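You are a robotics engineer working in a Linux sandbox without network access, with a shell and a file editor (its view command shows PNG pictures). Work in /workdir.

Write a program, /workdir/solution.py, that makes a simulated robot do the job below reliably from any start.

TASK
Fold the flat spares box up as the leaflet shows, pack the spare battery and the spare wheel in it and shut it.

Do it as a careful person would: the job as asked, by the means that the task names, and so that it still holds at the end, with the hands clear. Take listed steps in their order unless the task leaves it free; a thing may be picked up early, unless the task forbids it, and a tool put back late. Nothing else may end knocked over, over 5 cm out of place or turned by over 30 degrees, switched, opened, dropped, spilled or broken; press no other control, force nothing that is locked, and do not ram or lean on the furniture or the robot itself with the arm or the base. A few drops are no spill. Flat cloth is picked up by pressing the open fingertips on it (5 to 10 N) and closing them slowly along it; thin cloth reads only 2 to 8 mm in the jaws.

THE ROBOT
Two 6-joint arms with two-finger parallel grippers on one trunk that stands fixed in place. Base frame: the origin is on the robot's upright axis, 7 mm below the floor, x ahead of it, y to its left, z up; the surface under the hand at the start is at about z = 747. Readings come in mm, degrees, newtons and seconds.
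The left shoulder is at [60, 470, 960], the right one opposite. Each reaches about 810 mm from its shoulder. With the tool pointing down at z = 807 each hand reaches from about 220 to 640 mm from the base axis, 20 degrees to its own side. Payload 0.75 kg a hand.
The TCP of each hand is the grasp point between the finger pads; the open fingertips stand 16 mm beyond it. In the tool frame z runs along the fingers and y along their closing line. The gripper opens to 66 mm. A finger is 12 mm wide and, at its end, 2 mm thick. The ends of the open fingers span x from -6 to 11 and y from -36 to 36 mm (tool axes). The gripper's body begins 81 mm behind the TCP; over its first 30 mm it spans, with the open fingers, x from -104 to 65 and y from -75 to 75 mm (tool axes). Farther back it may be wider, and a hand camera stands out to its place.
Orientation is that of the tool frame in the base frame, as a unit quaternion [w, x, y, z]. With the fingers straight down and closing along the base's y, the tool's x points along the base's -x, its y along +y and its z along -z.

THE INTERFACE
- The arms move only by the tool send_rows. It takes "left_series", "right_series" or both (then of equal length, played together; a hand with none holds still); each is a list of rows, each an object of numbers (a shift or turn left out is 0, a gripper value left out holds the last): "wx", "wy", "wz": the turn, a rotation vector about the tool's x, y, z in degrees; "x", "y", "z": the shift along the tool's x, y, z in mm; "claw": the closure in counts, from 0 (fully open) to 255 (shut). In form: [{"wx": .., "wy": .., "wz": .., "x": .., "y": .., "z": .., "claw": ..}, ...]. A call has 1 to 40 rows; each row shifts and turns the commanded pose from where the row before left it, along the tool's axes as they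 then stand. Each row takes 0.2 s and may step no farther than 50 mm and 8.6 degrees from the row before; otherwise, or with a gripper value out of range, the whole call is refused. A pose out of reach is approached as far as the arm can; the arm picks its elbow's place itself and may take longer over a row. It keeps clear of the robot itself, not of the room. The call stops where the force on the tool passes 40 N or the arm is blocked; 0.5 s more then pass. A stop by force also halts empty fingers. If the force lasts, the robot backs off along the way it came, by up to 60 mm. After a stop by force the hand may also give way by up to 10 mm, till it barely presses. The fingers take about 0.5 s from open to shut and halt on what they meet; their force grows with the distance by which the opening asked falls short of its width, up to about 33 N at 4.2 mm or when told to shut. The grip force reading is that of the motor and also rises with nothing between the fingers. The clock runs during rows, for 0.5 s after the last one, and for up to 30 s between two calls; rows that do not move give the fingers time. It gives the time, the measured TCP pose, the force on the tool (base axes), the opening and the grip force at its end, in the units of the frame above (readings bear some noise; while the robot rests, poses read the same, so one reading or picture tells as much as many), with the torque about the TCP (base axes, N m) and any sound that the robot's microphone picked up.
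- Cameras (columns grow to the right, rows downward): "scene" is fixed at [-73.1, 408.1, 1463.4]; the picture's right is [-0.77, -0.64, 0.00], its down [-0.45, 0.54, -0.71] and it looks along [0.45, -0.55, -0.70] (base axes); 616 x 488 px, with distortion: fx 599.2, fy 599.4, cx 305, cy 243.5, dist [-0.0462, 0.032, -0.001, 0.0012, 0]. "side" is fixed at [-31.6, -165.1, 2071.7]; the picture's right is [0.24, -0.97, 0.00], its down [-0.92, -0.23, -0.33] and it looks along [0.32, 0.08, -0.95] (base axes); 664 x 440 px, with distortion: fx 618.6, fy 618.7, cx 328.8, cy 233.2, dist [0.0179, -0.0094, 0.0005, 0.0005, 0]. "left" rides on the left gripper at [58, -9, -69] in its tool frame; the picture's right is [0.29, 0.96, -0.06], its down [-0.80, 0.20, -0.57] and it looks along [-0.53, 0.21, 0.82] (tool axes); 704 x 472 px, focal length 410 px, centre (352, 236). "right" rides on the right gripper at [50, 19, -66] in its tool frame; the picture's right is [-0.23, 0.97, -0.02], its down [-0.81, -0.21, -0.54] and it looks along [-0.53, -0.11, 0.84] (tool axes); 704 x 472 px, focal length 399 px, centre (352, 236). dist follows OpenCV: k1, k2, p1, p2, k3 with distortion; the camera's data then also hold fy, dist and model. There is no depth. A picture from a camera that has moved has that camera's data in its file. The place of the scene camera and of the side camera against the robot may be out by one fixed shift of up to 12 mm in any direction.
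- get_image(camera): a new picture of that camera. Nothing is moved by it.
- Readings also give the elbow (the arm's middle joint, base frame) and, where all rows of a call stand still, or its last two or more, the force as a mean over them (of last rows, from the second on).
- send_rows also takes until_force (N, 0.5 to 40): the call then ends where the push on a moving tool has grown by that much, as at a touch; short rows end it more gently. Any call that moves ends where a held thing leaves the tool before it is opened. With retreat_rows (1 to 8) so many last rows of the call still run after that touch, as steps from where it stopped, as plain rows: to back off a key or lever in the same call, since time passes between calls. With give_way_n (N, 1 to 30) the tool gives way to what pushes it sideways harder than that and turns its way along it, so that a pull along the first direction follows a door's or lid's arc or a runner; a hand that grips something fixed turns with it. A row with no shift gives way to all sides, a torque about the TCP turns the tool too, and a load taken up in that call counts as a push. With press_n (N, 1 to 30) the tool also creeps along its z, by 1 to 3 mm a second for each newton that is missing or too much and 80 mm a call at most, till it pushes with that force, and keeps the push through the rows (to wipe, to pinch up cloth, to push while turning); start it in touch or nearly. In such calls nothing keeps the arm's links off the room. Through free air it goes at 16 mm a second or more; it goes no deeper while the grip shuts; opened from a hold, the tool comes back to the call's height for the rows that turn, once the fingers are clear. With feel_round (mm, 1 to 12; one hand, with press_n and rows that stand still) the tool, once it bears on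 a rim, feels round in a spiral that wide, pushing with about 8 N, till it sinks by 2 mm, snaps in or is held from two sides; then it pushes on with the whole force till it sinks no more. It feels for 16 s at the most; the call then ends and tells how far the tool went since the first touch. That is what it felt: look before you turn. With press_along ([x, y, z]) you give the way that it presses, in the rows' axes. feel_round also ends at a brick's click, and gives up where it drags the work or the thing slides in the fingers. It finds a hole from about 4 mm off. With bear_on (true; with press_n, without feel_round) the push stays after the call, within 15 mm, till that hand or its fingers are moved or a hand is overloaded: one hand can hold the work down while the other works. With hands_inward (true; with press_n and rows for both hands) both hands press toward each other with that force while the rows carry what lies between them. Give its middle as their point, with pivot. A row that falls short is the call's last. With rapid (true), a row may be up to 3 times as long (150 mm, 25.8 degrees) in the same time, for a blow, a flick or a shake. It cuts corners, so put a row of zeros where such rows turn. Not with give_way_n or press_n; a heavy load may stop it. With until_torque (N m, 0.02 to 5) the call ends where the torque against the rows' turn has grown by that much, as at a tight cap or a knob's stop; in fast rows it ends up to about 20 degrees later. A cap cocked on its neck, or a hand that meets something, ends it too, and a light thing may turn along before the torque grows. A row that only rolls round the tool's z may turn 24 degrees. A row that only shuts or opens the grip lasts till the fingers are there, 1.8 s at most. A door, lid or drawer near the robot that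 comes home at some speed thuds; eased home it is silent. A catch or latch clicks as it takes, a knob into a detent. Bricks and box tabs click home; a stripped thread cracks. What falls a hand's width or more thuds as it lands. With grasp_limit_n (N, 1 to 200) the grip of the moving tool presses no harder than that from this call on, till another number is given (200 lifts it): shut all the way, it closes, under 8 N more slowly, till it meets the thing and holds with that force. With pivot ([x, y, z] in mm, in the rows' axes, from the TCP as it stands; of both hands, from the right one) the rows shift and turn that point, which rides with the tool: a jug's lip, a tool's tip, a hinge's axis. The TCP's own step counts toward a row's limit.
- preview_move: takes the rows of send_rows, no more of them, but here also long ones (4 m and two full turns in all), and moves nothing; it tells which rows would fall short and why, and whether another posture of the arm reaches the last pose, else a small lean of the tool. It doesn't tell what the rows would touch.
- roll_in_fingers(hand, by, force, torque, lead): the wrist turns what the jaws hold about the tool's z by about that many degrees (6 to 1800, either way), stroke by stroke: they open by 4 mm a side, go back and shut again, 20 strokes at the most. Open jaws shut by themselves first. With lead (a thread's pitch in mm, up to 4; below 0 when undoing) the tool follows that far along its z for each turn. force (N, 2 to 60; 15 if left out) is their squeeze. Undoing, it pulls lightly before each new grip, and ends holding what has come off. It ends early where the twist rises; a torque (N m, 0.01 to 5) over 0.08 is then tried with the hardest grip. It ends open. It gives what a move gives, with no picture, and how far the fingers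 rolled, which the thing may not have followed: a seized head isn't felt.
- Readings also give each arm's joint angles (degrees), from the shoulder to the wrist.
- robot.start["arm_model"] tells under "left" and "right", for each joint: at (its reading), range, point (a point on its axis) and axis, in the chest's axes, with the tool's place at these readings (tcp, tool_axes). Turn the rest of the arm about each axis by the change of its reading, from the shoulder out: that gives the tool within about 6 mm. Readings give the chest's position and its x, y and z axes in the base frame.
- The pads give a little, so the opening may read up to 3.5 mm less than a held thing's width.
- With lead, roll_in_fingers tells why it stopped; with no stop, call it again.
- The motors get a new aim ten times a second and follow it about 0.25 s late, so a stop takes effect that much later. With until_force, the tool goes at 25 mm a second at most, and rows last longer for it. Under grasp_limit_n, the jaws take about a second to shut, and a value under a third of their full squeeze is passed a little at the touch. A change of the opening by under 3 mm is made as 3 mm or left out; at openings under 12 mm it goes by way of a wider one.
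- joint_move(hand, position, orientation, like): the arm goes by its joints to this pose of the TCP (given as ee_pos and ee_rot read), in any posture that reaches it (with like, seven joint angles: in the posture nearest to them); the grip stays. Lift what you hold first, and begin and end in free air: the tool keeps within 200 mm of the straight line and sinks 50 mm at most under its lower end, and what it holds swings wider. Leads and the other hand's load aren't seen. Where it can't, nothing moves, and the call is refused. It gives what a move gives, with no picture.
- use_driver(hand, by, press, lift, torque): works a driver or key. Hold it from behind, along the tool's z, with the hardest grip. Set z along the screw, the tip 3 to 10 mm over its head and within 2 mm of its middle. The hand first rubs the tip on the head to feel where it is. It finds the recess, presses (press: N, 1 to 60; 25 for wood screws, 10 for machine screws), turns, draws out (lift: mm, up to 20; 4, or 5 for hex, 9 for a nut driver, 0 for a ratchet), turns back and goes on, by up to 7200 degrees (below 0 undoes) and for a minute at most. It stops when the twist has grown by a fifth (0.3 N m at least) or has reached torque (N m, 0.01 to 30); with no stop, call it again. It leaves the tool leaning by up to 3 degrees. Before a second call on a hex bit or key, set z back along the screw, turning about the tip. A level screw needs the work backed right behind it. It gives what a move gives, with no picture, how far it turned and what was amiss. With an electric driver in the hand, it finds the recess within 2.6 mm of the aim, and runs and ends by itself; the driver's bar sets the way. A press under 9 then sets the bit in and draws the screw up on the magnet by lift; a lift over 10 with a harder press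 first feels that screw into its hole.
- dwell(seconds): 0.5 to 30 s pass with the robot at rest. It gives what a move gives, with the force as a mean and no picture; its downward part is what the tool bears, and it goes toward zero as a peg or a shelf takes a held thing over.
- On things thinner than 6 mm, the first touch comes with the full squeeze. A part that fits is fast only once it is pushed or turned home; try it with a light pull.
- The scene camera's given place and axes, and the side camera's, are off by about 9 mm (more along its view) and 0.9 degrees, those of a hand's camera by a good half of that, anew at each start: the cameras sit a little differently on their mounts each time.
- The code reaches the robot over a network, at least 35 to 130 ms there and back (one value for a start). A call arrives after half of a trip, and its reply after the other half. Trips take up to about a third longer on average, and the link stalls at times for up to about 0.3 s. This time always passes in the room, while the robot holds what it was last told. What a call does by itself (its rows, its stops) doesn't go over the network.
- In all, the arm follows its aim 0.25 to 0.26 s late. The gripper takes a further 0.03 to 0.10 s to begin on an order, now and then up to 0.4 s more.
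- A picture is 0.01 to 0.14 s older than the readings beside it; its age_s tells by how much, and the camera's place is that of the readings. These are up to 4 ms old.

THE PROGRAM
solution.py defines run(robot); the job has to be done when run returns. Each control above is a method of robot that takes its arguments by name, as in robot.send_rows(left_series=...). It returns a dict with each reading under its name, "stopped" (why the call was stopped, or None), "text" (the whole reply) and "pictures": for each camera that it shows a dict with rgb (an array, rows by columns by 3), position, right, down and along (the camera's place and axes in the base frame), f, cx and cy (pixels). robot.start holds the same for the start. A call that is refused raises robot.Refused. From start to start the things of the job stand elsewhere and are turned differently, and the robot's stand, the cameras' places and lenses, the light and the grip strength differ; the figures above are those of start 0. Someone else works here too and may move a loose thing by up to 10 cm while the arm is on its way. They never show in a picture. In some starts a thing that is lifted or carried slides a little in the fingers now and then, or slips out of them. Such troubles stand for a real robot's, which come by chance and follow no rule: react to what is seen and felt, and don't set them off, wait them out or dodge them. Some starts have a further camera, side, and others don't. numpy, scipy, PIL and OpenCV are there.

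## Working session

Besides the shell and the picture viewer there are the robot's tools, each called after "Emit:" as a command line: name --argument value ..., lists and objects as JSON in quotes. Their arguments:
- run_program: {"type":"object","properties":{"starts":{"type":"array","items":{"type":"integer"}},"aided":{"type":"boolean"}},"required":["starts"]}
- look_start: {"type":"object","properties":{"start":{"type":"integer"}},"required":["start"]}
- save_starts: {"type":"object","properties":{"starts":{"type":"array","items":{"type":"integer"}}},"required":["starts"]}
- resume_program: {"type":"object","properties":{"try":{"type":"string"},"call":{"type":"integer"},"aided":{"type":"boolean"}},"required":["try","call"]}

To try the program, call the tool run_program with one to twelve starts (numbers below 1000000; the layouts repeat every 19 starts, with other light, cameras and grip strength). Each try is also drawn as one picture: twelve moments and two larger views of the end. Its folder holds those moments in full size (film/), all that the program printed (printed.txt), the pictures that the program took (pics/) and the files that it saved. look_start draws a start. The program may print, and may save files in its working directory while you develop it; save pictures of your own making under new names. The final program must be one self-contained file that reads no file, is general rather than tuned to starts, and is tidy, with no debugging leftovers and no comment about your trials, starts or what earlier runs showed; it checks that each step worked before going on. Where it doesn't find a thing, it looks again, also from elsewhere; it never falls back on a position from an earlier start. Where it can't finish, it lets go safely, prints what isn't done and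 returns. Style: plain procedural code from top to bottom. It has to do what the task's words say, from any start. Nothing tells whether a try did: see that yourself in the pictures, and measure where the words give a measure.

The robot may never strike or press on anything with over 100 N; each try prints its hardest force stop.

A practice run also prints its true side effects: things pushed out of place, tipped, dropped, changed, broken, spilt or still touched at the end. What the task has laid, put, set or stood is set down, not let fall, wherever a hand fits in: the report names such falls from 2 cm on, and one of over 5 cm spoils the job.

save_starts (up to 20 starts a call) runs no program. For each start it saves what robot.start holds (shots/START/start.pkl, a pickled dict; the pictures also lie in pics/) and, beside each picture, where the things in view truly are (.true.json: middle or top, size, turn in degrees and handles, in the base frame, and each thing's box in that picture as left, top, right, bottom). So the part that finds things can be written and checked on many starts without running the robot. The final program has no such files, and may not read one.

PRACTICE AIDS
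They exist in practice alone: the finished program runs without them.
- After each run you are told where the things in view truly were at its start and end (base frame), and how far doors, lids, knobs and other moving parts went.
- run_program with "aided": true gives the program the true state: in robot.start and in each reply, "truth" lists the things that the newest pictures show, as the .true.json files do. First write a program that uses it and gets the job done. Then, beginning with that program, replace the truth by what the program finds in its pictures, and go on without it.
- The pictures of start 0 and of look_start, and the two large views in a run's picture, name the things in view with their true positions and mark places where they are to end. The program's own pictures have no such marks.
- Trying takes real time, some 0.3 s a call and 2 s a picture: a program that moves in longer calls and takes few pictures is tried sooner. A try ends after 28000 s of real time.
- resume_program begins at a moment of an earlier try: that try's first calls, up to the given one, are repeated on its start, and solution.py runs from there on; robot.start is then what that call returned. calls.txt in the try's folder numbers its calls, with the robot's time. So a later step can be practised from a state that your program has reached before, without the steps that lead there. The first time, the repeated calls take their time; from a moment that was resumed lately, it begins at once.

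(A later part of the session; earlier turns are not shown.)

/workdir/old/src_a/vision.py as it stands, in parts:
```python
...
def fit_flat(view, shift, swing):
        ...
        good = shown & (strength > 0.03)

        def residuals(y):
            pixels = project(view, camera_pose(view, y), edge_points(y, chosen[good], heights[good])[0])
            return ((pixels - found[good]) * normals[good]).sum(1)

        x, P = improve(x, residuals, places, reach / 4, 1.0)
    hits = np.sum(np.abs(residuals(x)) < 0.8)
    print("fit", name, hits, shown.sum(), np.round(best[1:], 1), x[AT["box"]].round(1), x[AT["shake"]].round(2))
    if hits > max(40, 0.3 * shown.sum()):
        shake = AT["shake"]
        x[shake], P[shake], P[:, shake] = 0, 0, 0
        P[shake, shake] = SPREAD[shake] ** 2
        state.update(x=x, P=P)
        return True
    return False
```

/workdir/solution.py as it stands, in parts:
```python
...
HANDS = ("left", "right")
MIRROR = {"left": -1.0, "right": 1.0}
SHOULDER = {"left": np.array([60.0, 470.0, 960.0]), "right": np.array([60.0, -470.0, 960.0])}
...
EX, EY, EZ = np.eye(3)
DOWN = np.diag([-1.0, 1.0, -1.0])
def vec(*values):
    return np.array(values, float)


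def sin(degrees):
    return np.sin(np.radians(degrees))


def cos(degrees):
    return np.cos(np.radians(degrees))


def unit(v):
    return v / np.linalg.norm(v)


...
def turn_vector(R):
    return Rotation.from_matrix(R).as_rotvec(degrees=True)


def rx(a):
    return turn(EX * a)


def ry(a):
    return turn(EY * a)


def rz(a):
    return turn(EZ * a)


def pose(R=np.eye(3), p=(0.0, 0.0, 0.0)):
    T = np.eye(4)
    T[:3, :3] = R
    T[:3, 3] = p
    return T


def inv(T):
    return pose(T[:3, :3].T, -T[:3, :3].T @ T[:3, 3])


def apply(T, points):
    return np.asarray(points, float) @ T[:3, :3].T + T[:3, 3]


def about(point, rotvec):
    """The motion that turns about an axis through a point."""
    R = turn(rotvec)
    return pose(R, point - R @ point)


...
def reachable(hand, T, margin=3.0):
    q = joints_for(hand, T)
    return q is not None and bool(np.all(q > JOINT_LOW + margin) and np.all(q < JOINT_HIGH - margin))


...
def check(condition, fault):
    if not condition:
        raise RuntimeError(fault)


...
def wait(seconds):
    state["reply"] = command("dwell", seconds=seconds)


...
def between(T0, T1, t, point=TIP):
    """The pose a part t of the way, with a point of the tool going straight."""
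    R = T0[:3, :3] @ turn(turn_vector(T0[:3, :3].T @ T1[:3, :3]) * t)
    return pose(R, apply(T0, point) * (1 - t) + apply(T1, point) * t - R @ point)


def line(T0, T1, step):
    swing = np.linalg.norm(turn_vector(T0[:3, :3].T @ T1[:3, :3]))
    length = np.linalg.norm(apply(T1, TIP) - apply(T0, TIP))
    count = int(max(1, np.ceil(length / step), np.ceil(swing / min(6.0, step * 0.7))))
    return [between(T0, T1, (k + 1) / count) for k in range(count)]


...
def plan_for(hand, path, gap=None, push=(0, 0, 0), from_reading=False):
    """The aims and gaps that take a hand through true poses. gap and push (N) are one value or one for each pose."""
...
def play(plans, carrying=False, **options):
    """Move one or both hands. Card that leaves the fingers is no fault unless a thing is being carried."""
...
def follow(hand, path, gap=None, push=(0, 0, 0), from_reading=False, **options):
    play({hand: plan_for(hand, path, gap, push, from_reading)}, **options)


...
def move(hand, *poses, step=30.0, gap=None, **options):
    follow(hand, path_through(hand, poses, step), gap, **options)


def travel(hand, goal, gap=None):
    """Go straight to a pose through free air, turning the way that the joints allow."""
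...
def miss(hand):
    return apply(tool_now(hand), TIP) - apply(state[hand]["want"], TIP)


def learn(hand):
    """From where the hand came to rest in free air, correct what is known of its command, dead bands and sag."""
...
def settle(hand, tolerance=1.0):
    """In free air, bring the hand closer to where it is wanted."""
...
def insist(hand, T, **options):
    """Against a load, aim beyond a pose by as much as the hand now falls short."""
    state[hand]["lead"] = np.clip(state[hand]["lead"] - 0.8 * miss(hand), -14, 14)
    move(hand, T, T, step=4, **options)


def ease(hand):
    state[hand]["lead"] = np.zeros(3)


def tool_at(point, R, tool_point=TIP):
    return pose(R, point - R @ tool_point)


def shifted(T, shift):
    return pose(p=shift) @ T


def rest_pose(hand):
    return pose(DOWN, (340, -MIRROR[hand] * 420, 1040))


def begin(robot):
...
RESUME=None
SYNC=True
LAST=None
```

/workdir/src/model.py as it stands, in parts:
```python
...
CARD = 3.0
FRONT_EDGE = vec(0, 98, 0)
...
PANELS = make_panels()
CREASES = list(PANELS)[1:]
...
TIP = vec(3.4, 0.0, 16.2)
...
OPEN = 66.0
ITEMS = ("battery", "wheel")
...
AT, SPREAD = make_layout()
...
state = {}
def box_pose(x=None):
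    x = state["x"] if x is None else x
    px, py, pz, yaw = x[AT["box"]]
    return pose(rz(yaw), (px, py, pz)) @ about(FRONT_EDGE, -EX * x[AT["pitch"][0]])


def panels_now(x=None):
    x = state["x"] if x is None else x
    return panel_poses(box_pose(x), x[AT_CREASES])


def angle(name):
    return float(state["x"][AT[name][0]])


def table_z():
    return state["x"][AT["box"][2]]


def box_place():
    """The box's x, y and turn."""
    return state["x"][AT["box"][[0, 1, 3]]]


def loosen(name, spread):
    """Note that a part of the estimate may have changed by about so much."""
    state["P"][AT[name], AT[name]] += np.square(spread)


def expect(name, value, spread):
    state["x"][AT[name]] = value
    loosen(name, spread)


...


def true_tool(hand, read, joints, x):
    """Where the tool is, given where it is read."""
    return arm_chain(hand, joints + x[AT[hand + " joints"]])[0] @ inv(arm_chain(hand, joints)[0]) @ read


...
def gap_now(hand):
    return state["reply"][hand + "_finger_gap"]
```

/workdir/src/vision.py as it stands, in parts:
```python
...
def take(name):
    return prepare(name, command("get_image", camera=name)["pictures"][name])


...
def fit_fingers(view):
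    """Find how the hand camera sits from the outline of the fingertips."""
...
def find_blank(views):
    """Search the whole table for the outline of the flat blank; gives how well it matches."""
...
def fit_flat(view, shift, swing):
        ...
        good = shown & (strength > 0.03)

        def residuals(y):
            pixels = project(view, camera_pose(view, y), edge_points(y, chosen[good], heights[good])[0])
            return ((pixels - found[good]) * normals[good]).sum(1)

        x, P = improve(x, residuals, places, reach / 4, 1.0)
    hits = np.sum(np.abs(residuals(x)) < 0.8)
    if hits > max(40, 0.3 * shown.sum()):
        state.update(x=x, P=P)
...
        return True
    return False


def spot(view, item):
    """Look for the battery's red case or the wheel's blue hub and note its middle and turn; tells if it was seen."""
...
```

```bash
cd /workdir && cat > src/work.py <<'E'


# ---------------------------------------------------------------- looking

# Ways of holding a hand's camera to the box: lean toward the shoulder, lean away from the robot, turn, distance.
VIEWS = [(10, 10, 0, 300), (0, 0, 80, 300), (25, 0, -80, 300), (35, 10, 0, 240), (20, -25, 150, 280)]


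def view_from(hand, target, lean, pitch, yaw, distance):
    """Take a picture of a point with a hand's camera, from as near as the arm can get."""
    s, mount = MIRROR[hand], state[hand]["mount"]
    R = rx(s * lean) @ ry(pitch) @ rz(s * yaw) @ DOWN
    best = pose(R, target - R @ (mount[:3, 3] + unit(mount[:3, 2] - 0.15 * mount[:3, 1]) * distance))
    choices = [best] + line(best, pose(R, rest_pose(hand)[:3, 3]), 10)
    travel(hand, next((T for T in choices if reachable(hand, T, 5)), rest_pose(hand)), OPEN)
    learn(hand)
    return take(hand)


def look(hand, y):
    """Measure the box and its creases anew, looking at the place y on its middle line."""
    loosen("box", [8, 8, 0, 2])
    for way in VIEWS[:2][::1 if hand == "left" else -1]:
        if fit_box(view_from(hand, apply(box_pose(), (0, y, 20)), *way)):
            return
    loosen("box", [35, 35, 0, 8])
    raise RuntimeError("the box is not seen where it should be")


def find_items():
    missing = set(ITEMS)
    for x, y in ((400, 210), (350, 40), (350, 360), (560, 280)):
        view = view_from("left", vec(x, y, table_z()), 0, 15, 0, 400)
        missing = {item for item in missing if not spot(view, item)}
        if not missing:
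            return
    travel("left", rest_pose("left"))
    for view in map(take, state["fixed"]):
        missing = {item for item in missing if not spot(view, item)}
    check(not missing, "the %s cannot be seen" % " and the ".join(missing))


# ---------------------------------------------------------------- handling

def crease_frame(name, along=0.0):
    """On a crease: x toward the parent panel, z out of that panel's inner face."""
    parent, point, out, _ = PANELS[name]
    side = np.cross(EZ, -out)
    return panels_now()[parent] @ pose(np.c_[-out, side, EZ], point + np.abs(side) * along)


def facing(C, way):
    """Which way round a tool that closes across a crease has its camera toward the given side."""
    return -np.sign(C[:3, 1] @ way)


def jaws(C, point, tilt, flip, gap=0.0, finger=0, lean=0.0):
    """Fingers closing across a crease, with the inner (-1) or outer (1) fingertip or their middle (0) at a point."""
    R = ry(tilt) @ rx(lean * flip) @ rz(90 * flip) @ DOWN
    return C @ tool_at(np.asarray(point, float), R, TIP + EY * finger * flip * gap / 2)


def fingertips(hand, point, lean, yaw=-90, by_corner=True):
    """The shut fingertips at a point, with the tool leaning toward its own end of the box."""
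    s = MIRROR[hand]
    R = rz(box_place()[2]) @ rx(s * lean) @ rz(s * yaw) @ DOWN
    return tool_at(point, R, TIP - 5 * EX * np.sign(R[2, 0]) * by_corner)


def arrive(hand, T, gap, hover=60, close=8):
    travel(hand, shifted(T, EZ * hover), gap)
    move(hand, shifted(T, EZ * close), step=15)
    settle(hand, 0.7)
    move(hand, T, step=4)


def stay(hand, rows, gap=None, push=(0, 0, 0), **options):
    follow(hand, [state[hand]["want"]] * rows, gap, push, **options)


def shift_hand(hand, shift, step=15.0, **options):
    move(hand, shifted(state[hand]["want"], shift), step=step, **options)


def swing(hand, C, degrees, step=7.0):
    """Turn a hand about a crease, in the sense that folds it."""
    turns = np.linspace(0, degrees, int(abs(degrees) / step) + 2)[1:]
    follow(hand, [about(C[:3, 3], C[:3, 1] * a) @ state[hand]["want"] for a in turns])


def check_grip(hand, least, most, what):
    check(least < gap_now(hand) < most, "the %s hand has no hold of the %s" % (hand, what))


def let_go(hand, gap=32, back=50):
    state[hand]["grip"] = None
    stay(hand, 2, gap, grasp_limit_n=200)
    shift_hand(hand, -back * state[hand]["want"][:3, 2])


def withdraw(hand):
    ease(hand)
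    shift_hand(hand, EZ * max(0, table_z() + 110 - apply(state[hand]["want"], TIP)[2]))
    travel(hand, rest_pose(hand))


def hold_down(hand, y, force, lean=20, yaw=-90):
    arrive(hand, fingertips(hand, apply(box_pose(), (0, y, CARD)), lean, yaw), 0, 90)
    stay(hand, 2, push=-EZ * force)


def grip_wall(hand, wall, along, camera, lean=0.0):
    C = crease_frame(wall, along)
    thickness = 9.7 if wall == "front" else CARD
    arrive(hand, jaws(C, ((thickness - CARD) / 2, 0, 18), 0, facing(C, camera), lean=lean), 46, 70, 38)
    stay(hand, 4, 0)
    check_grip(hand, thickness / 3, thickness + 4, wall + " wall")
    state[hand]["grip"] = inv(box_pose()) @ state[hand]["want"]


def put_box(hand, place, pitch=0.0, force=3.0):
    """Move the gripped box over the table, tipped up by pitch on its front edge."""
    start = box_pose()
    state["x"][AT["box"][[0, 1, 3]]] = place
    fix("pitch", pitch)
    goal = box_pose()
    count = len(line(start, goal, 10)) + int(np.linalg.norm(turn_vector((inv(start) @ goal)[:3, :3])) / 3)
    path = [between(start, goal, (k + 1) / count, FRONT_EDGE) @ state[hand]["grip"] for k in range(count)]
    follow(hand, path, push=-EZ * force)


def hold_front_wall():
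    if state["left"]["grip"] is None:
        withdraw("right")
        look("left", 40)
        grip_wall("left", "front", 0, -EX)


def box_is_at(place, slack):
    return np.all(np.abs(box_place() - place) < slack)


def pressing_path(hand, point, start, goal):
    """Poses of a fingertip that presses on one point of the sliding blank, as far as the hand can follow it."""
    reach = apply(start, point) - SHOULDER[hand]
    R = rz(np.degrees(np.arctan2(reach[1], reach[0]))) @ ry(-np.interp(np.hypot(*reach[:2]), [450, 700], [12, 40])) @ DOWN
    path = []
    for t in np.linspace(0, 1, 30):
        place = apply(between(start, goal, t, np.zeros(3)), point)
        T = tool_at(place, R, TIP + 5 * EX)
        if not reachable(hand, T) or place[0] < NEAREST:
            break
        path.append(T)
    return path


def slide_blank(place):
    """Press on the flat blank with both hands and slide it toward a place."""
    start, goal = box_pose(), pose(rz(place[2]), (*place[:2], table_z()))
    paths = {}
    for hand, y in (("right", -110), ("left", 175)):
        path = max((pressing_path(hand, (x, y, CARD), start, goal) for x in (30, 0, 70, -35, -70)), key=len)
        if len(path) > 5:
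            paths[hand] = path
    check(paths, "neither hand reaches the blank")
    count = min(map(len, paths.values()))
    withdraw("left")
    for hand, path in paths.items():
        arrive(hand, path[0], 0, 80, 10)
        stay(hand, 1, push=-EZ * 8)
    part = (count - 1) / 29
    change = (place - box_place()) * part
    state["x"][AT["box"][[0, 1, 3]]] += 0.85 * change
    loosen("box", np.insert(change, 2, 0) / 4)
    play({hand: plan_for(hand, path[:count], push=-EZ * 8) for hand, path in paths.items()})
    play({hand: plan_for(hand, line(path[count - 1], shifted(path[count - 1], EZ * 60), 15)) for hand, path in paths.items()})
    withdraw("left")


def drag_box(wall, place):
    grip_wall("right", wall, -30, -EY)
    put_box("right", place)
    let_go("right", 46)


def item_pose(place, height):
    return tool_at(vec(*place[:2], table_z() + height + 4), rz(place[2]) @ DOWN)


def ground_under(place):
    return CARD * np.all(np.abs(apply(inv(box_pose()), (*place[:2], table_z()))[:2]) < 92)


def carry(item, goal, clearance):
    """Take an item across its width with the left hand, carry it low and set it down."""
    for hover in (130, 60):
        travel("left", item_pose(state["items"][item], hover), OPEN)
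        learn("left")
        check(spot(take("left"), item), "the %s is no longer where it was" % item)
    place = state["items"][item]
    arrive("left", item_pose(place, ground_under(place)), OPEN, 55, 22)
    stay("left", 6, 0, grasp_limit_n=18)
    check_grip("left", 12, 60, item)
    move("left", item_pose(place, clearance), item_pose(goal, clearance), item_pose(goal, 12), step=20, carrying=True)
    move("left", item_pose(goal, ground_under(goal) - miss("left")[2] / 2), step=4, carrying=True)
    check_grip("left", 12, 60, item)
    let_go("left", min(OPEN, gap_now("left") + 18), 70)


# ---------------------------------------------------------------- folding
# Folded card springs back by two fifths, so each crease is bent well past its angle and held there for a while.

def pinch_ear(side):
    """With one fingertip on the flat side wall, catch the end of its back ear with the other and bend it up a little."""
    ear, out = side + " back ear", PANELS[side + " side"][2]
    C = crease_frame(ear, -5 * out[0])

    def at(tilt, gap):
        return jaws(C, (6.5, 0, 1.5), tilt, facing(C, out), gap, -1)

    arrive("right", at(-2.6, OPEN), OPEN)
    stay("right", 1, push=-EZ * 10)
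    expect(ear, 23, 10)
    follow("right", [at(-2.6, 64)] + [at(-2.6, 62)] * 4, 50, -EZ * 10, grasp_limit_n=6)
    check_grip("right", 53, OPEN, ear)
    follow("right", [at(tilt, 60.5) for tilt in np.linspace(0, 52, 20)], 50, -EZ * 10)
    follow("right", [at(52, OPEN)] * 2, OPEN, grasp_limit_n=200)
    move("right", shifted(at(52, OPEN), EZ * 15), shifted(at(0, OPEN), EZ * 70), step=12)


def lift_by_ear(side):
    """Take the raised ear across its width and tilt the side wall off the table by it."""
    wall = side + " side"
    C = crease_frame(wall, -93 - 28 * cos(angle(side + " back ear")))

    def at(tilt, height=0.0):
        return jaws(C @ pose(ry(tilt)), (-24.6, 0, 3.5 + height), 0, facing(C, -EY))

    start = max(0.0, angle(wall))
    arrive("right", at(start), 60)
    stay("right", 6, 0, grasp_limit_n=22)
    check_grip("right", 36, 47, side + " back ear")
    expect(wall, 26, 10)
    loosen(side + " back ear", 4)
    follow("right", [at(tilt) for tilt in np.linspace(start, 56, 20)], 0, -EZ * 3)
    wait(2)
    follow("right", [at(tilt) for tilt in (50, 44, 38, 33)])
    follow("right", [at(33, height) for height in (2, 5, 8)], 56, grasp_limit_n=200)
    move("right", at(33, 40), at(0, 70), step=12)


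def fold_up(name, width, along, top, seconds, camera=-EY, lean=0.0):
    """Get the right hand's outer finger under a panel's free edge and fold the panel over between the fingers."""
    on_table = angle("pitch") < 1
    C = crease_frame(name, along) @ pose(p=EZ * (0 if on_table else -8))
    start = angle(name)
    depth = min(21 if start < 40 else 14, apply(C, ry(start) @ (-width * EX))[2] - table_z() - 2.5)

    def span(slant):
        return (depth * cos(slant) + CARD) / sin(slant) - 0.1 * depth

    def at(fold, tilt, gap):
        point = ry(fold) @ vec(-width, 0, -1.5) + ry(tilt) @ vec(0.1 * depth, 0, -depth)
        return jaws(C, point, tilt, facing(C, camera), gap, 1, lean)

    slant = max(33, start)
    tilt, gap = start - slant, span(slant)
    if on_table:
        arrive("right", shifted(at(start, tilt, gap + 14), -7 * C[:3, 0]), gap + 14)
    else:
        arrive("right", shifted(at(start, tilt, 2 * gap - OPEN), -3 * C[:3, 0]), OPEN, 70, 25)
        gaps = np.linspace(OPEN, gap + 4, 4)[1:]
        follow("right", [at(start, tilt, 2 * gap - g) for g in gaps], gaps)
    expect(name, 0.58 * top, 22)
    follow("right", [at(start, tilt, gap)] * 3, 0, grasp_limit_n=9)
    for parts, squeeze in zip(np.linspace(0, 1, 17)[1:].reshape(4, 4), (12, 16, 20, 28)):
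        tilts = tilt + (top - 84 - tilt) * np.minimum(1.3 * parts, 1)
        slants = np.interp(parts, [0, 0.3, 1], [slant, slant + 6, 84])
        path = [at(s + t, t, span(s)) for s, t in zip(slants, tilts)]
        follow("right", path, 0, -EZ * 3 * on_table, grasp_limit_n=squeeze)
    wait(seconds)
    swing("right", C, -0.41 * top, 10)
    let_go("right")


def press_over(wall, top):
    """Press a standing side wall far down into the box with the right hand's fingertips."""
    C = crease_frame(wall, -50)

    def at(fold):
        return fingertips("right", apply(C, ry(fold) @ vec(-38, 0, -2)), 15, by_corner=False)

    start = angle(wall) - 25
    arrive("right", at(start), 0)
    expect(wall, 0.59 * top, 5)
    for ear in ("front ear", "back ear"):
        expect(wall.replace("side", ear), -15, 12)
    follow("right", [at(fold) for fold in np.linspace(start, 130, 9)])
    for fold in (138, (138 + top) / 2, top, top, top):
        insist("right", at(fold))
        if fold == top:
            wait(3)
    ease("right")
    follow("right", [at(fold) for fold in np.linspace(top, 65, 9)])
    shift_hand("right", EZ * 50)


def turn_ear_in(hand, ear):
    C = crease_frame(ear)
    up, out = C[:3, 1] * np.sign(C[2, 1]), C[:3, :3] @ ry(angle(ear)) @ -EX
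    arrive(hand, tool_at(C[:3, 3] + 33 * out + 10 * up, np.c_[out, np.cross(out, up), -up]), 36, 50, 20)
    stay(hand, 4, 0)
    start = angle(ear)
    loosen(ear, 10)
    check_grip(hand, 1, 6, ear)
    expect(ear, 85, 30)
    swing(hand, C, 150 - start, 8)
    wait(6)
    swing(hand, C, -64, 9)
    let_go(hand)


def tip_onto_front():
    """Tip the box onto its front panel, held flat, so that the panel afterward stands off the table."""
    C = crease_frame("front")
    withdraw("left")
    grip_wall("right", "near side", -65, -EY, 10)
    hold_down("left", 115, 12, 30, 90)
    expect("front", 12, 5)
    swing("right", C, -29, 2)
    wait(8)
    swing("right", C, 12, 3)
    shift_hand("left", EZ * 90)
    swing("right", C, 17, 3)
    let_go("right", 40)
    withdraw("right")


def roll_front():
    """Raise the front wall with one finger of the left hand, roll its inner part over and squeeze the two together."""
    C = crease_frame("front")
    flip = facing(C, -EX)

    def at(point, tilt, gap):
        return jaws(C, point, tilt, flip, gap, -1)

    def rolled(front, roll):
        return ry(front - 90) @ (vec(np.interp(roll, [30, 70], [0, -9]), 0, 48) + ry(roll) @ vec(-3, 0, 42))

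    front, roll = angle("front"), angle("rim") + angle("inner")
    for name in ("front", "rim", "inner"):
        expect(name, 90, 30)
    if front + roll < 40:
        slope, roll = front + roll / 2, 0
        arrive("left", at((-125, 0, 5), -40, 0), 0)
        move("left", at(ry(slope) @ vec(-96, 0, -14), -40, 0), step=8)
        folds = np.linspace(slope, 90, 15)[1:]
        gaps = np.interp(folds, [35, 80], [0, 58])
        follow("left", [at(ry(f) @ vec(-90, 0, np.interp(f, [slope, 50], [-14, -3])), np.interp(f, [slope, 90], [-40, -25]), g)
                        for f, g in zip(folds, gaps)], gaps)
    else:
        roll = min(roll, 96)
        arrive("left", at(rolled(front, roll - 25), -25, 58), 58, 40)
        follow("left", [at(rolled(f, r), -25, 58) for f, r in np.linspace((front, roll - 25), (90, roll), 10)])
    follow("left", [at(rolled(90, r), -25, 58) for r in np.arange(roll, 97, 4)])
    for roll, tilt, out in ((110, -25, 8), (125, -25, 6), (140, -18, 4), (155, -10, 3)):
        point = vec(6.7 - out, 0, 48) + ry(roll) @ vec(-1.5, 0, 35)
        gap = (point[0] + 1.5 + out) / cos(tilt)
        move("left", at(point, tilt, gap), gap=gap, step=5, push=-EZ * 8 * sin(roll))
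    move("left", jaws(C, (11, 0, 14), 0, flip), jaws(C, (11, 0, 3), 0, flip), gap=27, step=4)
    follow("left", [jaws(C, (3.3, 0, 4), 0, flip)] * 5, 0)
    wait(3)
    let_go("left", 32, 70)


def press_rim(along):
    """Press on the rolled front wall until both tabs have clicked into the floor."""
    point = apply(crease_frame("front", along), (4.5, 0, 51.5))
    arrive("left", fingertips("left", point, 5, 0, by_corner=False), 0, 30)
    for force in (10, 18, 26, 30):
        stay("left", 6, push=-EZ * force)
    wait(4)
    shift_hand("left", EZ * 50)


def behind_lid(opening, bent):
    """The right fingertips behind the lid, which has turned by opening in all and by at least bent at its own crease."""
    lid = max(bent, opening - 90)
    reach = np.interp(opening, [60, 90], [168, 60])
    point = ry(opening - lid) @ (-48.2 * EX + ry(lid) @ vec(-reach, 0, -1.5))
    return fingertips("right", apply(crease_frame("back"), point), 48, by_corner=opening < 138)


def push_lid(start, end, bent):
    follow("right", [behind_lid(a, bent) for a in np.linspace(start, end, int(abs(end - start) / 3) + 2)])


def get_behind_lid():
    """Hold the box by its front and put the right fingertips behind the lid; gives the opening that they stand at."""
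    hold_front_wall()
    put_box("left", SHUTTING_PLACE)
    opening, bent = angle("back") + angle("lid"), max(0.0, angle("lid"))
    under, touching = behind_lid(max(15, opening - 12), bent), behind_lid(max(35, opening), bent)
    if opening < 27:
        put_box("left", SHUTTING_PLACE, 18)
    travel("right", shifted(under, (0, -60, 60)), 0)
    move("right", shifted(under, (0, -60, 0)), under, touching, step=10)
    put_box("left", SHUTTING_PLACE, force=8)
    return max(35, opening)


def tuck_flap(deeper):
    """Hold the lid nearly shut with one finger, bend its flap in with the other, and press the lid home."""
    def at(ajar, reach, tilt):
        C = crease_frame("front")
        return jaws(C, vec(193.2, 0, 48.2) + ry(ajar) @ vec(deeper - reach, 0, 1.5), -tilt, facing(C, -EX), 40, -1)

    travel("left", shifted(at(18, 166 + deeper, 28), EZ * 75), 40)
    settle("left")
    move("left", at(18, 166 + deeper, 28), step=8)
    stop = fingertips("right", apply(crease_frame("back"), (-1.5, 0, 40)), 35)
    move("right", shifted(state["right"]["want"], (0, -75, 10)), shifted(stop, -EY * 12), step=12)
    settle("right")
    move("right", stop, step=4)
    y = box_place()[1]
    for stage in ((18, 158, 28), (18, 152, 28), (18, 147, 28), (17, 147, 28), (13, 147, 30), (9, 147, 32), (8, 147, 32),
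                  (8, 150, 22), (8, 152, 10), (8, 152, 0)):
        state["x"][AT["box"][1]] = y + miss("right")[1]
        insist("left", at(*stage))
        check(miss("left")[2] - state["left"]["lead"][2] < 8, "the flap has caught on the front wall")
    follow("left", [at(ajar, 152, 0) for ajar in np.linspace(7, 0.5, 7)], push=-EZ * 8)
    wait(4)
    ease("left")
    shift_hand("left", EZ * 80)
    shift_hand("right", (0, -40, 60))


# ---------------------------------------------------------------- the steps
# Each step looks first. It gives True if its work is done, and otherwise does the next piece of it.
# Places (x, y, turn) are where the hands have room for that work, clear of the robot's own stand.

NEAREST = 262
SIDE_PLACES = {"far": vec(312, -150, 0), "near": vec(393, -110, -7)}
FOLDING_PLACE = vec(345, 10, 0)
SHUTTING_PLACE = vec(355, 95, 0)
PARKING = [vec(430, 295, 0), vec(520, 295, 0), vec(345, 338, 0), vec(570, 230, 0)]
PACKED_AT = {"battery": (22, 24, 0), "wheel": (-30, -32, 0)}


def find_box():
    """Find the flat blank, and from its outline learn the errors of the cameras and of the arms' joints."""
    for hand in HANDS:
        travel(hand, rest_pose(hand), OPEN)
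        settle(hand)
        fit_fingers(take(hand))
    views = [take(name) for name in state["fixed"]]
    check(find_blank(views) > 0.2, "the flat box cannot be seen")
    for view in views:
        fit_flat(view, 30, 4.5)
    for hand, y in (("right", -20), ("left", 90)):
        fits = 0
        for way in VIEWS:
            view = view_from(hand, apply(box_pose(), (0, y, 0)), *way)
            fit_fingers(view)
            fits += fit_flat(view, *((45, 7.5) if fits < 2 else (15, 3)))
        travel(hand, rest_pose(hand))
        check(fits >= 3, "the %s camera does not see the flat box well" % hand)
    return True


def clear_the_way():
    find_items()
    for item, other in (ITEMS, ITEMS[::-1]):
        x, y, _ = state["items"][item]
        if x < 545 and y < (320 if abs(x - FOLDING_PLACE[0]) < 65 else 275):
            carry(item, next(p for p in PARKING if np.linalg.norm((p - state["items"][other])[:2]) > 80), 28)
            return False
    withdraw("left")
    return True


def raise_side(side):
    wall, place = side + " side", SIDE_PLACES[side]
    look("right", -60)
    if angle(wall) > 68:
        return True
    if side == "far" and angle(wall) < 15 and not box_is_at(place, (14, 55, 5)):
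        slide_blank(place)
    elif side == "near" and not box_is_at(place, (12, 45, 5)):
        drag_box("far side", place)
    elif angle(wall) > 15:
        fold_up(wall, 48, 40 * (side == "near"), 134, 8)
    elif angle(side + " back ear") > 14:
        lift_by_ear(side)
    else:
        pinch_ear(side)
    return False


def square_side(side):
    wall = side + " side"
    look("right", -60)
    if not box_is_at(FOLDING_PLACE, (12, 14, 4)):
        drag_box("far side", FOLDING_PLACE)
    elif angle(wall) > 85:
        return True
    else:
        hold_down("left", 55, 14)
        press_over(wall, 152)
        withdraw("left")
    return False


def fold_front_ear(side):
    ear = side + " front ear"
    withdraw("right")
    look("left", 70)
    if angle(ear) > 75:
        return True
    hold_down("right", -60, 10)
    turn_ear_in("left", ear)
    return False


def lock_front():
    withdraw("right")
    look("left", 70)
    closed = angle("front") > 80 and angle("rim") + angle("inner") > 150
    if closed and state["clicks"] >= 2:
        return True
    if closed:
        hold_down("right", -50, 14)
        press_rim(0)
    elif angle("front") + (angle("rim") + angle("inner")) / 2 < 8:
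        tip_onto_front()
    else:
        state["clicks"] = 0
        hold_down("right", -50, 18)
        roll_front()
    return False


def fold_back_ear(side):
    ear = side + " back ear"
    hold_front_wall()
    put_box("left", FOLDING_PLACE, force=8)
    look("right", -90)
    if angle(ear) > 75:
        return True
    turn_ear_in("right", ear)
    return False


def fold_lid_edge(name):
    """Tip the box up by its front, so that a finger fits under the lid, and fold a wing or the flap."""
    x, along, top, camera, lean, enough = {"far wing": (320, -10, 138, -EY, 18, 76), "near wing": (360, -10, 138, -EY, 15, 76),
                                           "flap": (360, 0, 120, -EX, 0, 60)}[name]
    hold_front_wall()
    if angle("pitch") < 1 or abs(box_place()[0] - x) > 15:
        travel("right", rest_pose("right"))
        put_box("left", (x, 0, 0), 25)
        expect("pitch", 23, 1.5)
        expect("back", -3, 1.5)
        expect("lid", -3, 2)
    look("right", -230)
    if angle(name) > enough:
        return True
    fold_up(name, 39.5, along, top, 5 if name == "flap" else 14, camera, lean)
    for part in ("pitch", "back", "lid"):
        loosen(part, 1.5)
    return False


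def raise_back():
    withdraw("right")
    if state["left"]["grip"] is None:
        look("left", -20)
        if angle("back") > 27:
            return True
    opening = get_behind_lid()
    expect("back", 42, 15)
    expect("lid", 0, 4)
    push_lid(opening, 106, 0)
    wait(6)
    push_lid(106, 28, 0)
    shift_hand("right", (0, -60, 0))
    let_go("left")
    return False


def pack(item):
    withdraw("right")
    look("left", 0)
    find_items()
    goal = vec(*apply(box_pose(), PACKED_AT[item])[:2], box_place()[2])
    if np.linalg.norm((state["items"][item] - goal)[:2]) < 20:
        return True
    carry(item, goal, 60)
    return False


def shut_lid():
    withdraw("right")
    look("left", 0)
    if angle("back") + angle("lid") > 176:
        return True
    bent = max(0.0, angle("lid"))
    opening = get_behind_lid()
    for name in ("back", "lid"):
        expect(name, 90, 25)
    expect("flap", 88, 10)
    push_lid(opening, 115, bent)
    C = crease_frame("front")
    flip = facing(C, -EX)
    state["left"]["grip"] = None
    follow("left", [jaws(C, (-1.5, 0, 18), 0, flip, gap, 1) for gap in (14, 20, 26)], (14, 20, 26))
    follow("left", [jaws(C, (-2, 0, min(z, 36)), tilt, flip, 26, 1) for z, tilt in np.linspace((18, 0), (50, -48), 12)])
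    push_lid(115, 155, bent)
    shift_hand("left", (0, 50, 5), 10)
    shift_hand("left", (0, 0, 120), 20)
    tuck_flap(0)
    return False


STEPS = [("find the box", find_box), ("clear a place for folding", clear_the_way),
         ("raise the far side", raise_side, "far"), ("raise the near side", raise_side, "near"),
         ("keep the place clear", clear_the_way),
         ("square the near side", square_side, "near"), ("square the far side", square_side, "far"),
         ("fold the near front ear", fold_front_ear, "near"), ("fold the far front ear", fold_front_ear, "far"),
         ("roll and lock the front wall", lock_front),
         ("fold the near back ear", fold_back_ear, "near"), ("fold the far back ear", fold_back_ear, "far"),
         ("fold the far wing", fold_lid_edge, "far wing"), ("fold the near wing", fold_lid_edge, "near wing"),
         ("fold the flap", fold_lid_edge, "flap"), ("raise the back wall", raise_back),
         ("pack the battery", pack, "battery"), ("pack the wheel", pack, "wheel"), ("shut the lid", shut_lid)]


def back_off():
    """Set the box down, open both hands and draw them clear."""
    for hand in HANDS[::-1]:
        for _ in range(3):
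            try:
                ease(hand)
                if hand == "left" and state[hand]["grip"] is not None:
                    put_box(hand, box_place())
                if state[hand]["want"][2, 3] < table_z() + 250:
                    let_go(hand, min(OPEN, gap_now(hand) + 24) if gap_now(hand) > 1 else 0)
                withdraw(hand)
                break
            except (RuntimeError, state["robot"].Refused):
                state[hand]["grip"] = None
    fix("pitch", 0)
    loosen("box", [12, 12, 0, 4])


def see_through(title, step, *arguments):
    faults = 0
    for _ in range(14):
        try:
            if step(*arguments):
                return True
        except (RuntimeError, state["robot"].Refused) as fault:
            print("Trying to %s: %s." % (title, fault))
            back_off()
            faults += 1
            if faults > 5:
                break
    return False


def run(robot):
    begin(robot)
    for number, step in enumerate(STEPS):
        if not see_through(*step):
            back_off()
            print("Not done: " + ", ".join(title for title, *_ in STEPS[number:]) + ".")
            return
    withdraw("left")
    print("The box is folded, packed and shut.")
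E
python3 - <<'E'
m=open('/workdir/src/model.py').read()
m=m.replace('''def true_tool(''','''def fix(name, value):
    """Set a part of the estimate anew, with no tie to the rest."""
    k = AT[name]
    state["x"][k], state["P"][k], state["P"][:, k] = value, 0, 0
    state["P"][k, k] = SPREAD[k] ** 2


def true_tool(''')
open('/workdir/src/model.py','w').write(m)
m=open('/workdir/src/vision.py').read()
a=m.index('    print("fit"'); b=m.index('        return True',a)
m=m[:a]+'''    if hits > max(40, 0.3 * shown.sum()):
        state.update(x=x, P=P)
        fix("shake", 0)
'''+m[b:]
open('/workdir/src/vision.py','w').write(m)
E
cat > src/dev.py <<'E'


# ---- development harness
import pickle, base64, traceback, zlib, sys
np.set_printoptions(suppress=True, linewidth=200, precision=1)
LOG = []
TRUE = {'front wall': 'front', 'wall top': 'rim', 'inner wall': 'inner', 'back wall': 'back', 'lid': 'lid', 'lid flap': 'flap'}
for a_, b_ in (('right', 'near'), ('left', 'far')):
    TRUE.update({a_ + ' side': b_ + ' side', a_ + ' front ear': b_ + ' front ear', a_ + ' back ear': b_ + ' back ear', a_ + ' lid wing': b_ + ' wing'})
def short(n): return ''.join(w[0] for w in n.split()) if ' ' in n else n
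class Spy:
    def __init__(s, robot, n=0):
        s.r, s.n, s.start, s.Refused, s.truth, s.known, s.shown = robot, n, robot.start, robot.Refused, {t['name']: t for t in robot.start.get('truth', [])}, {}, {}
        s.f = open('trace.txt', 'w')
    def __getattr__(s, name):
        def call(**a):
            s.n += 1
            r = getattr(s.r, name)(**a)
            if 'truth' in r: s.truth = {t['name']: t for t in r['truth']}
            who = [f.name for f in traceback.extract_stack() if f.name not in ('call', 'command', 'play', 'follow', 'move', 'run', 'see_through', 'main', '<module>', 'dev_see')][-3:]
            if name != 'get_image':
                ang = {TRUE[k[16:]]: t['now'] for k, t in s.truth.items() if k[16:] in TRUE}
                ch = {k: v for k, v in ang.items() if abs(v - s.shown.get(k, 0)) > 1.4}; s.shown.update(ch)
                b = s.truth.get('flat spares box')
                hs = [h for h in HANDS if h + '_series' in a]; old = state['reply']; state['reply'] = r
                print('#%d' % s.n, '>'.join(who), *['%s g%.0f/%.0f F%s m%s' % (h[0], gap_now(h), r[h + '_grasp_force'], ints(r[h + '_force']), ints(miss(h))) for h in hs],
                      '| %s %s' % (ints(b['centre'][:2] + [b.get('yaw', 0) % 360 - 180]), b.get('tilt')) if b else '', *['%s=%.0f' % (short(k), v) for k, v in ch.items()], file=s.f)
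                state['reply'] = old
            for l in r['text'].split('\n'):
                if name != 'get_image' and not l.startswith(('left_', 'right_', 'left joints', 'right joints', 'chest', 'time_s', 'truth', 'stops so far')):
                    print('   #%d' % s.n, who[-2:], l[:150]); print('   ', l[:250], file=s.f)
            return r
        return call
def ints(v): return '(' + ','.join('%d' % round(x) for x in v) + ')'
def snapshot():
    return pickle.dumps({k: v for k, v in state.items() if k != 'robot' and k != 'reply'} | {'reply': {k: v for k, v in state['reply'].items() if k not in ('pictures', 'truth')}})
def true_state():
    T = state['robot'].truth; out = {TRUE[k[16:]]: t['now'] for k, t in T.items() if k[16:] in TRUE}
    P, Q = ([(0, 0, 1.5)], [T['flat spares box']['centre']]) if 'flat spares box' in T else ([], [])
    for k, n in (('right side', 'near side'), ('left side', 'far side'), ('front wall', 'front'), ('back wall', 'back')):
        if 'flat spares box ' + k in T: P.append(PANELS[n][1]); Q.append(T['flat spares box ' + k]['pivot'])
    if len(P) > 2:
        P, Q = np.array(P, float), np.array(Q, float)
        pitch = -np.degrees(np.arcsin(np.polyfit(P[:, 1], Q[:, 2], 1)[0])) if angle('pitch') > 1 and np.ptp(P[:, 1]) > 0 else angle('pitch')
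        P = apply(about(FRONT_EDGE, -EX * pitch), P)
        p, q = (P - P.mean(0))[:, :2] @ (1, 1j), (Q - Q.mean(0))[:, :2] @ (1, 1j)
        yaw = np.degrees(np.angle((q * p.conj()).sum()))
        out['box'] = vec(*(Q.mean(0) - rz(yaw) @ P.mean(0)), yaw); out['pitch'] = pitch
    return out
def pack_view(view):
    return {k: (cv2.imencode('.png', v)[1] if k == 'rgb' else v) for k, v in view.items() if not isinstance(v, np.ndarray) or v.size < 100 or k == 'rgb'}
real_fit = globals().get('fit_box')
def fit_box(view):
    t = true_state(); n = state['robot'].n
    LOG.append(dict(n=n, view=pack_view(view), truth=t, state=snapshot()))
    loose = [c for c in CREASES if state['P'][AT[c][0], AT[c][0]] > 4]
    if SYNC:
        state['flip'] = not state.get('flip')
        for k, v in t.items():
            if k == 'box': state['x'][AT['box'][[0, 1, 3]]] = (v + state['bias'])[[0, 1, 3]]
            else: state['x'][AT[k]] = v
        if not state['flip']:
            for k in t:
                for i in (AT[k][[0, 1, 3]] if k == 'box' else AT[k]): state['P'][i] = 0; state['P'][:, i] = 0; state['P'][i, i] = 0.2
            print(' #%d look' % n, box_place(), *['%s=%.0f' % (short(c), angle(c)) for c in loose])
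        return not state['flip']
    ok = real_fit(view)
    print(' #%d %s' % (n, view['name'][0]), 'ok' if ok else 'BAD', box_place(), *(['err', (state['x'][AT['box']] - t['box'] - state['bias'])] if 'box' in t and 'bias' in state else []),
          *['%s=%.0f%s' % (short(c), angle(c), '(%.0f)' % t[c] if c in t else '') for c in CREASES if c in loose or abs(angle(c) - t.get(c, angle(c))) > 5])
    return ok
def run(robot):
    out = sys.stdout; sys.stdout = open('out.txt', 'w'); first = 0
    try:
        if RESUME:
            n, first, s = pickle.loads(zlib.decompress(base64.b64decode(RESUME)))
            state.update(pickle.loads(s)); state['robot'] = Spy(robot, n)
        else:
            begin(Spy(robot))
        for k, step in list(enumerate(STEPS))[first:LAST]:
            print('== %d %s #%d t%.0f' % (k, step[0], state['robot'].n, state['reply']['time_s'])); print('==', k, step[0], file=state['robot'].f)
            open('mark_%d.pkl' % k, 'wb').write(pickle.dumps((state['robot'].n, k, snapshot())))
            if not see_through(*step): back_off(); print('FAILED', step[0]); break
            if k == 0:
                t = true_state()
                if 'box' in t: state['bias'] = state['x'][AT['box']] - t['box']; print('bias', state['bias'])
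        else:
            open('mark_%d.pkl' % (k + 1), 'wb').write(pickle.dumps((state['robot'].n, k + 1, snapshot())))
            print('DONE #%d t%.0f' % (state['robot'].n, state['reply']['time_s'])); withdraw('left')
    except Exception:
        traceback.print_exc(file=sys.stdout)
    sys.stdout.close(); sys.stdout = out; state['robot'].f.close()
    pickle.dump(LOG, open('log.pkl', 'wb'))
E
cat > build.py <<'E'
import sys,base64,zlib,pickle,os
# build.py [final] [sync] [last=N] [markfile]
A=sys.argv[1:]
parts=['kin','model','motion','vision','work']+([] if 'final' in A else ['dev'])+[a[4:] for a in A if a.startswith('exp=')]
s=''.join(open(f'src/{p}.py').read() for p in parts)
if 'final' not in A:
    r=None
    for a in A:
        if a.endswith('.pkl'):
            b=open(a,'rb').read(); r=base64.b64encode(zlib.compress(b)).decode(); print('resume at call',pickle.loads(b)[0])
    s+=f'\nRESUME={r!r}\nSYNC={"sync" in A}\nLAST={next((a[5:] for a in A if a.startswith("last=")),None)}\n'
open('solution.py','w').write(s); compile(s,'s','exec')
E
python3 build.py sync && python3 -c "import solution"; df -h . | tail -1
```

```text
/dev/vda        252G  2.4G   79G   3% /
```

Emit:
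run_program --starts '[10,0]' --aided true

```text
start 10: the program ran to its end; ended at 1524 s after 835 calls; force stops 3, the hardest at 40 N; side effects: none; picture: runs/059_start10/film.png
truly, at the start (base frame, mm): flat spares box middle [390.0, -187.0, 735.0], turned 179.0 degrees; spare battery middle [449.0, 105.0, 743.0], turned -31.0 degrees; flat spares box inside top [390.0, -189.0, 737.0], turned 179.0 degrees; spare wheel middle [343.0, 54.0, 743.0], turned -85.0 degrees; flat spares box right side middle [274.0, -185.0, 735.0], turned to 0.0 degrees (shut 90.0, open 0.0); flat spares box right front ear middle [276.0, -63.0, 735.0], turned to -0.0 degrees (shut 90.0, open 0.0); flat spares box front wall middle [392.0, -66.0, 735.0], turned to -0.0 degrees (shut 90.0, open 0.0); flat spares box wall top middle [392.0, -39.0, 735.0], turned to -0.0 degrees (shut 90.0, open 0.0); flat spares box right back ear middle [272.0, -305.0, 735.0], turned to 0.0 degrees (shut 90.0, open 0.0); flat spares box back wall middle [388.0, -308.0, 735.0], turned to -0.0 degrees (shut 90.0, open 0.0); flat spares box inner wall middle [392.0, -12.0, 735.0], turned to 0.0 degrees (shut 90.0, open 0.0); flat spares box left side middle [505.0, -189.0, 735.0], turned to 0.0 degrees (shut 90.0, open 0.0); flat spares box left front ear middle [507.0, -66.0, 735.0], turned to -0.0 degrees (shut 90.0, open 0.0); flat spares box left back ear middle [503.0, -309.0, 735.0], turned to 0.0 degrees (shut 90.0, open 0.0); flat spares box right lid wing middle [280.0, -425.0, 735.0], turned to 0.0 degrees (shut 90.0, open 0.0); flat spares box lid middle [386.0, -423.0, 735.0], turned to 0.0 degrees (shut 90.0, open 0.0)
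truly, at the end (base frame, mm): flat spares box middle [352.0, -5.0, 736.0], turned -176.0 degrees; spare battery middle [426.0, 298.0, 743.0], turned 0.0 degrees; flat spares box inside top [352.0, -7.0, 737.0], turned -176.0 degrees; spare wheel middle [516.0, 302.0, 743.0], turned -85.0 degrees; flat spares box lid flap middle [378.0, -352.0, 736.0], turned to 0.4 degrees (shut 90.0, open 0.0); flat spares box lid middle [369.0, -241.0, 735.0], turned to -0.0 degrees (shut 90.0, open 0.0); flat spares box right lid wing middle [264.0, -252.0, 736.0], turned to 0.3 degrees (shut 90.0, open 0.0); flat spares box left lid wing middle [475.0, -236.0, 736.0], turned to 0.3 degrees (shut 90.0, open 0.0); flat spares box wall top middle [342.0, 121.0, 777.0], turned to 27.7 degrees (shut 90.0, open 0.0); flat spares box inner wall middle [344.0, 102.0, 794.0], turned to 64.1 degrees (shut 90.0, open 0.0); flat spares box right back ear middle [263.0, -132.0, 759.0], turned to -13.1 degrees (shut 90.0, open 0.0); spares box leaflet middle [688.0, -343.0, 867.0], turned -88.0 degrees; flat spares box back wall middle [361.0, -126.0, 736.0], turned to -0.0 degrees (shut 90.0, open 0.0); flat spares box front wall middle [343.0, 106.0, 755.0], turned to 52.1 degrees (shut 90.0, open 0.0); flat spares box left back ear middle [463.0, -115.0, 760.0], turned to -25.9 degrees (shut 90.0, open 0.0); flat spares box left front ear middle [406.0, 93.0, 759.0], turned to 88.6 degrees (shut 90.0, open 0.0)
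truly, parts that move: flat spares box right side turns from 90 (shut) to 0 (open) degrees: 0 at the start, -0.6 to 150.4 on the way, 89.6 at the end; flat spares box right front ear turns from 90 (shut) to 0 (open) degrees: -0 at the start, -43.5 to 146.3 on the way, 87.1 at the end; flat spares box front wall turns from 90 (shut) to 0 (open) degrees: -0 at the start, -0.1 to 90.9 on the way, 52.1 at the end; flat spares box wall top turns from 90 (shut) to 0 (open) degrees: -0 at the start, -0 to 96.1 on the way, 27.7 at the end; flat spares box right back ear turns from 90 (shut) to 0 (open) degrees: 0 at the start, -44.1 to 66 on the way, -13.1 at the end; flat spares box back wall turns from 90 (shut) to 0 (open) degrees: -0 at the start, -2.8 to 7.7 on the way, -0 at the end; flat spares box inner wall turns from 90 (shut) to 0 (open) degrees: 0 at the start, 0 to 113 on the way, 64.1 at the end; flat spares box left side turns from 90 (shut) to 0 (open) degrees: 0 at the start, 0 to 157.8 on the way, 91.9 at the end

start 0: the program ran to its end; ended at 1504 s after 814 calls; force stops 1, the hardest at 42 N; side effects: none; picture: runs/059_start0/film.png
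truly, at the start (base frame, mm): flat spares box middle [379.0, -110.0, 748.0], turned 171.0 degrees; spare battery middle [469.0, 117.0, 756.0], turned -18.0 degrees; flat spares box inside top [378.0, -112.0, 750.0], turned 171.0 degrees; spare wheel middle [322.0, 185.0, 756.0], turned -71.0 degrees; flat spares box inner wall middle [407.0, 63.0, 748.0], turned to 0.0 degrees (shut 90.0, open 0.0); flat spares box right front ear middle [285.0, 29.0, 748.0], turned to -0.0 degrees (shut 90.0, open 0.0); flat spares box wall top middle [403.0, 36.0, 748.0], turned to -0.0 degrees (shut 90.0, open 0.0); flat spares box front wall middle [398.0, 9.0, 748.0], turned to -0.0 degrees (shut 90.0, open 0.0); flat spares box right side middle [265.0, -91.0, 748.0], turned to 0.0 degrees (shut 90.0, open 0.0); flat spares box right back ear middle [245.0, -210.0, 748.0], turned to 0.0 degrees (shut 90.0, open 0.0); flat spares box left front ear middle [513.0, -8.0, 748.0], turned to -0.0 degrees (shut 90.0, open 0.0); flat spares box back wall middle [359.0, -229.0, 748.0], turned to -0.0 degrees (shut 90.0, open 0.0); flat spares box right lid wing middle [236.0, -329.0, 748.0], turned to 0.0 degrees (shut 90.0, open 0.0); flat spares box left side middle [493.0, -129.0, 748.0], turned to 0.0 degrees (shut 90.0, open 0.0); flat spares box lid middle [340.0, -343.0, 748.0], turned to 0.0 degrees (shut 90.0, open 0.0); flat spares box left back ear middle [473.0, -248.0, 748.0], turned to 0.0 degrees (shut 90.0, open 0.0)
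truly, at the end (base frame, mm): flat spares box middle [359.0, -29.0, 748.0], turned -177.0 degrees; spare battery middle [432.0, 300.0, 756.0], turned 1.0 degrees; flat spares box inside top [359.0, -31.0, 750.0], turned -177.0 degrees; spare wheel middle [515.0, 302.0, 756.0], turned -71.0 degrees; flat spares box lid flap middle [377.0, -376.0, 749.0], turned to 1.4 degrees (shut 90.0, open 0.0); flat spares box lid middle [371.0, -265.0, 749.0], turned to -0.1 degrees (shut 90.0, open 0.0); flat spares box right lid wing middle [266.0, -274.0, 748.0], turned to 0.5 degrees (shut 90.0, open 0.0); spares box leaflet middle [600.0, -302.0, 879.0], turned -98.0 degrees; flat spares box left lid wing middle [477.0, -262.0, 749.0], turned to -0.7 degrees (shut 90.0, open 0.0); flat spares box right back ear middle [266.0, -153.0, 772.0], turned to -17.1 degrees (shut 90.0, open 0.0); flat spares box back wall middle [365.0, -150.0, 749.0], turned to 0.0 degrees (shut 90.0, open 0.0); flat spares box left back ear middle [462.0, -143.0, 773.0], turned to -10.9 degrees (shut 90.0, open 0.0); flat spares box inner wall middle [352.0, 86.0, 808.0], turned to 66.3 degrees (shut 90.0, open 0.0); flat spares box wall top middle [352.0, 101.0, 787.0], turned to 18.4 degrees (shut 90.0, open 0.0); flat spares box front wall middle [353.0, 84.0, 766.0], turned to 48.1 degrees (shut 90.0, open 0.0); flat spares box left front ear middle [416.0, 68.0, 773.0], turned to 88.7 degrees (shut 90.0, open 0.0)
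truly, parts that move: flat spares box inner wall turns from 90 (shut) to 0 (open) degrees: 0 at the start, 0 to 114.7 on the way, 66.3 at the end; flat spares box right front ear turns from 90 (shut) to 0 (open) degrees: -0 at the start, -45.6 to 146.7 on the way, 87.1 at the end; flat spares box wall top turns from 90 (shut) to 0 (open) degrees: -0 at the start, -0 to 97.5 on the way, 18.4 at the end; flat spares box front wall turns from 90 (shut) to 0 (open) degrees: -0 at the start, -0.2 to 90 on the way, 48.1 at the end; flat spares box right side turns from 90 (shut) to 0 (open) degrees: 0 at the start, -0.1 to 150.9 on the way, 90 at the end; flat spares box right back ear turns from 90 (shut) to 0 (open) degrees: 0 at the start, -46 to 62.4 on the way, -17.1 at the end; flat spares box left front ear turns from 90 (shut) to 0 (open) degrees: -0 at the start, -45.1 to 151.3 on the way, 88.7 at the end; flat spares box back wall turns from 90 (shut) to 0 (open) degrees: -0 at the start, -7.4 to 7.2 on the way, 0 at the end
```

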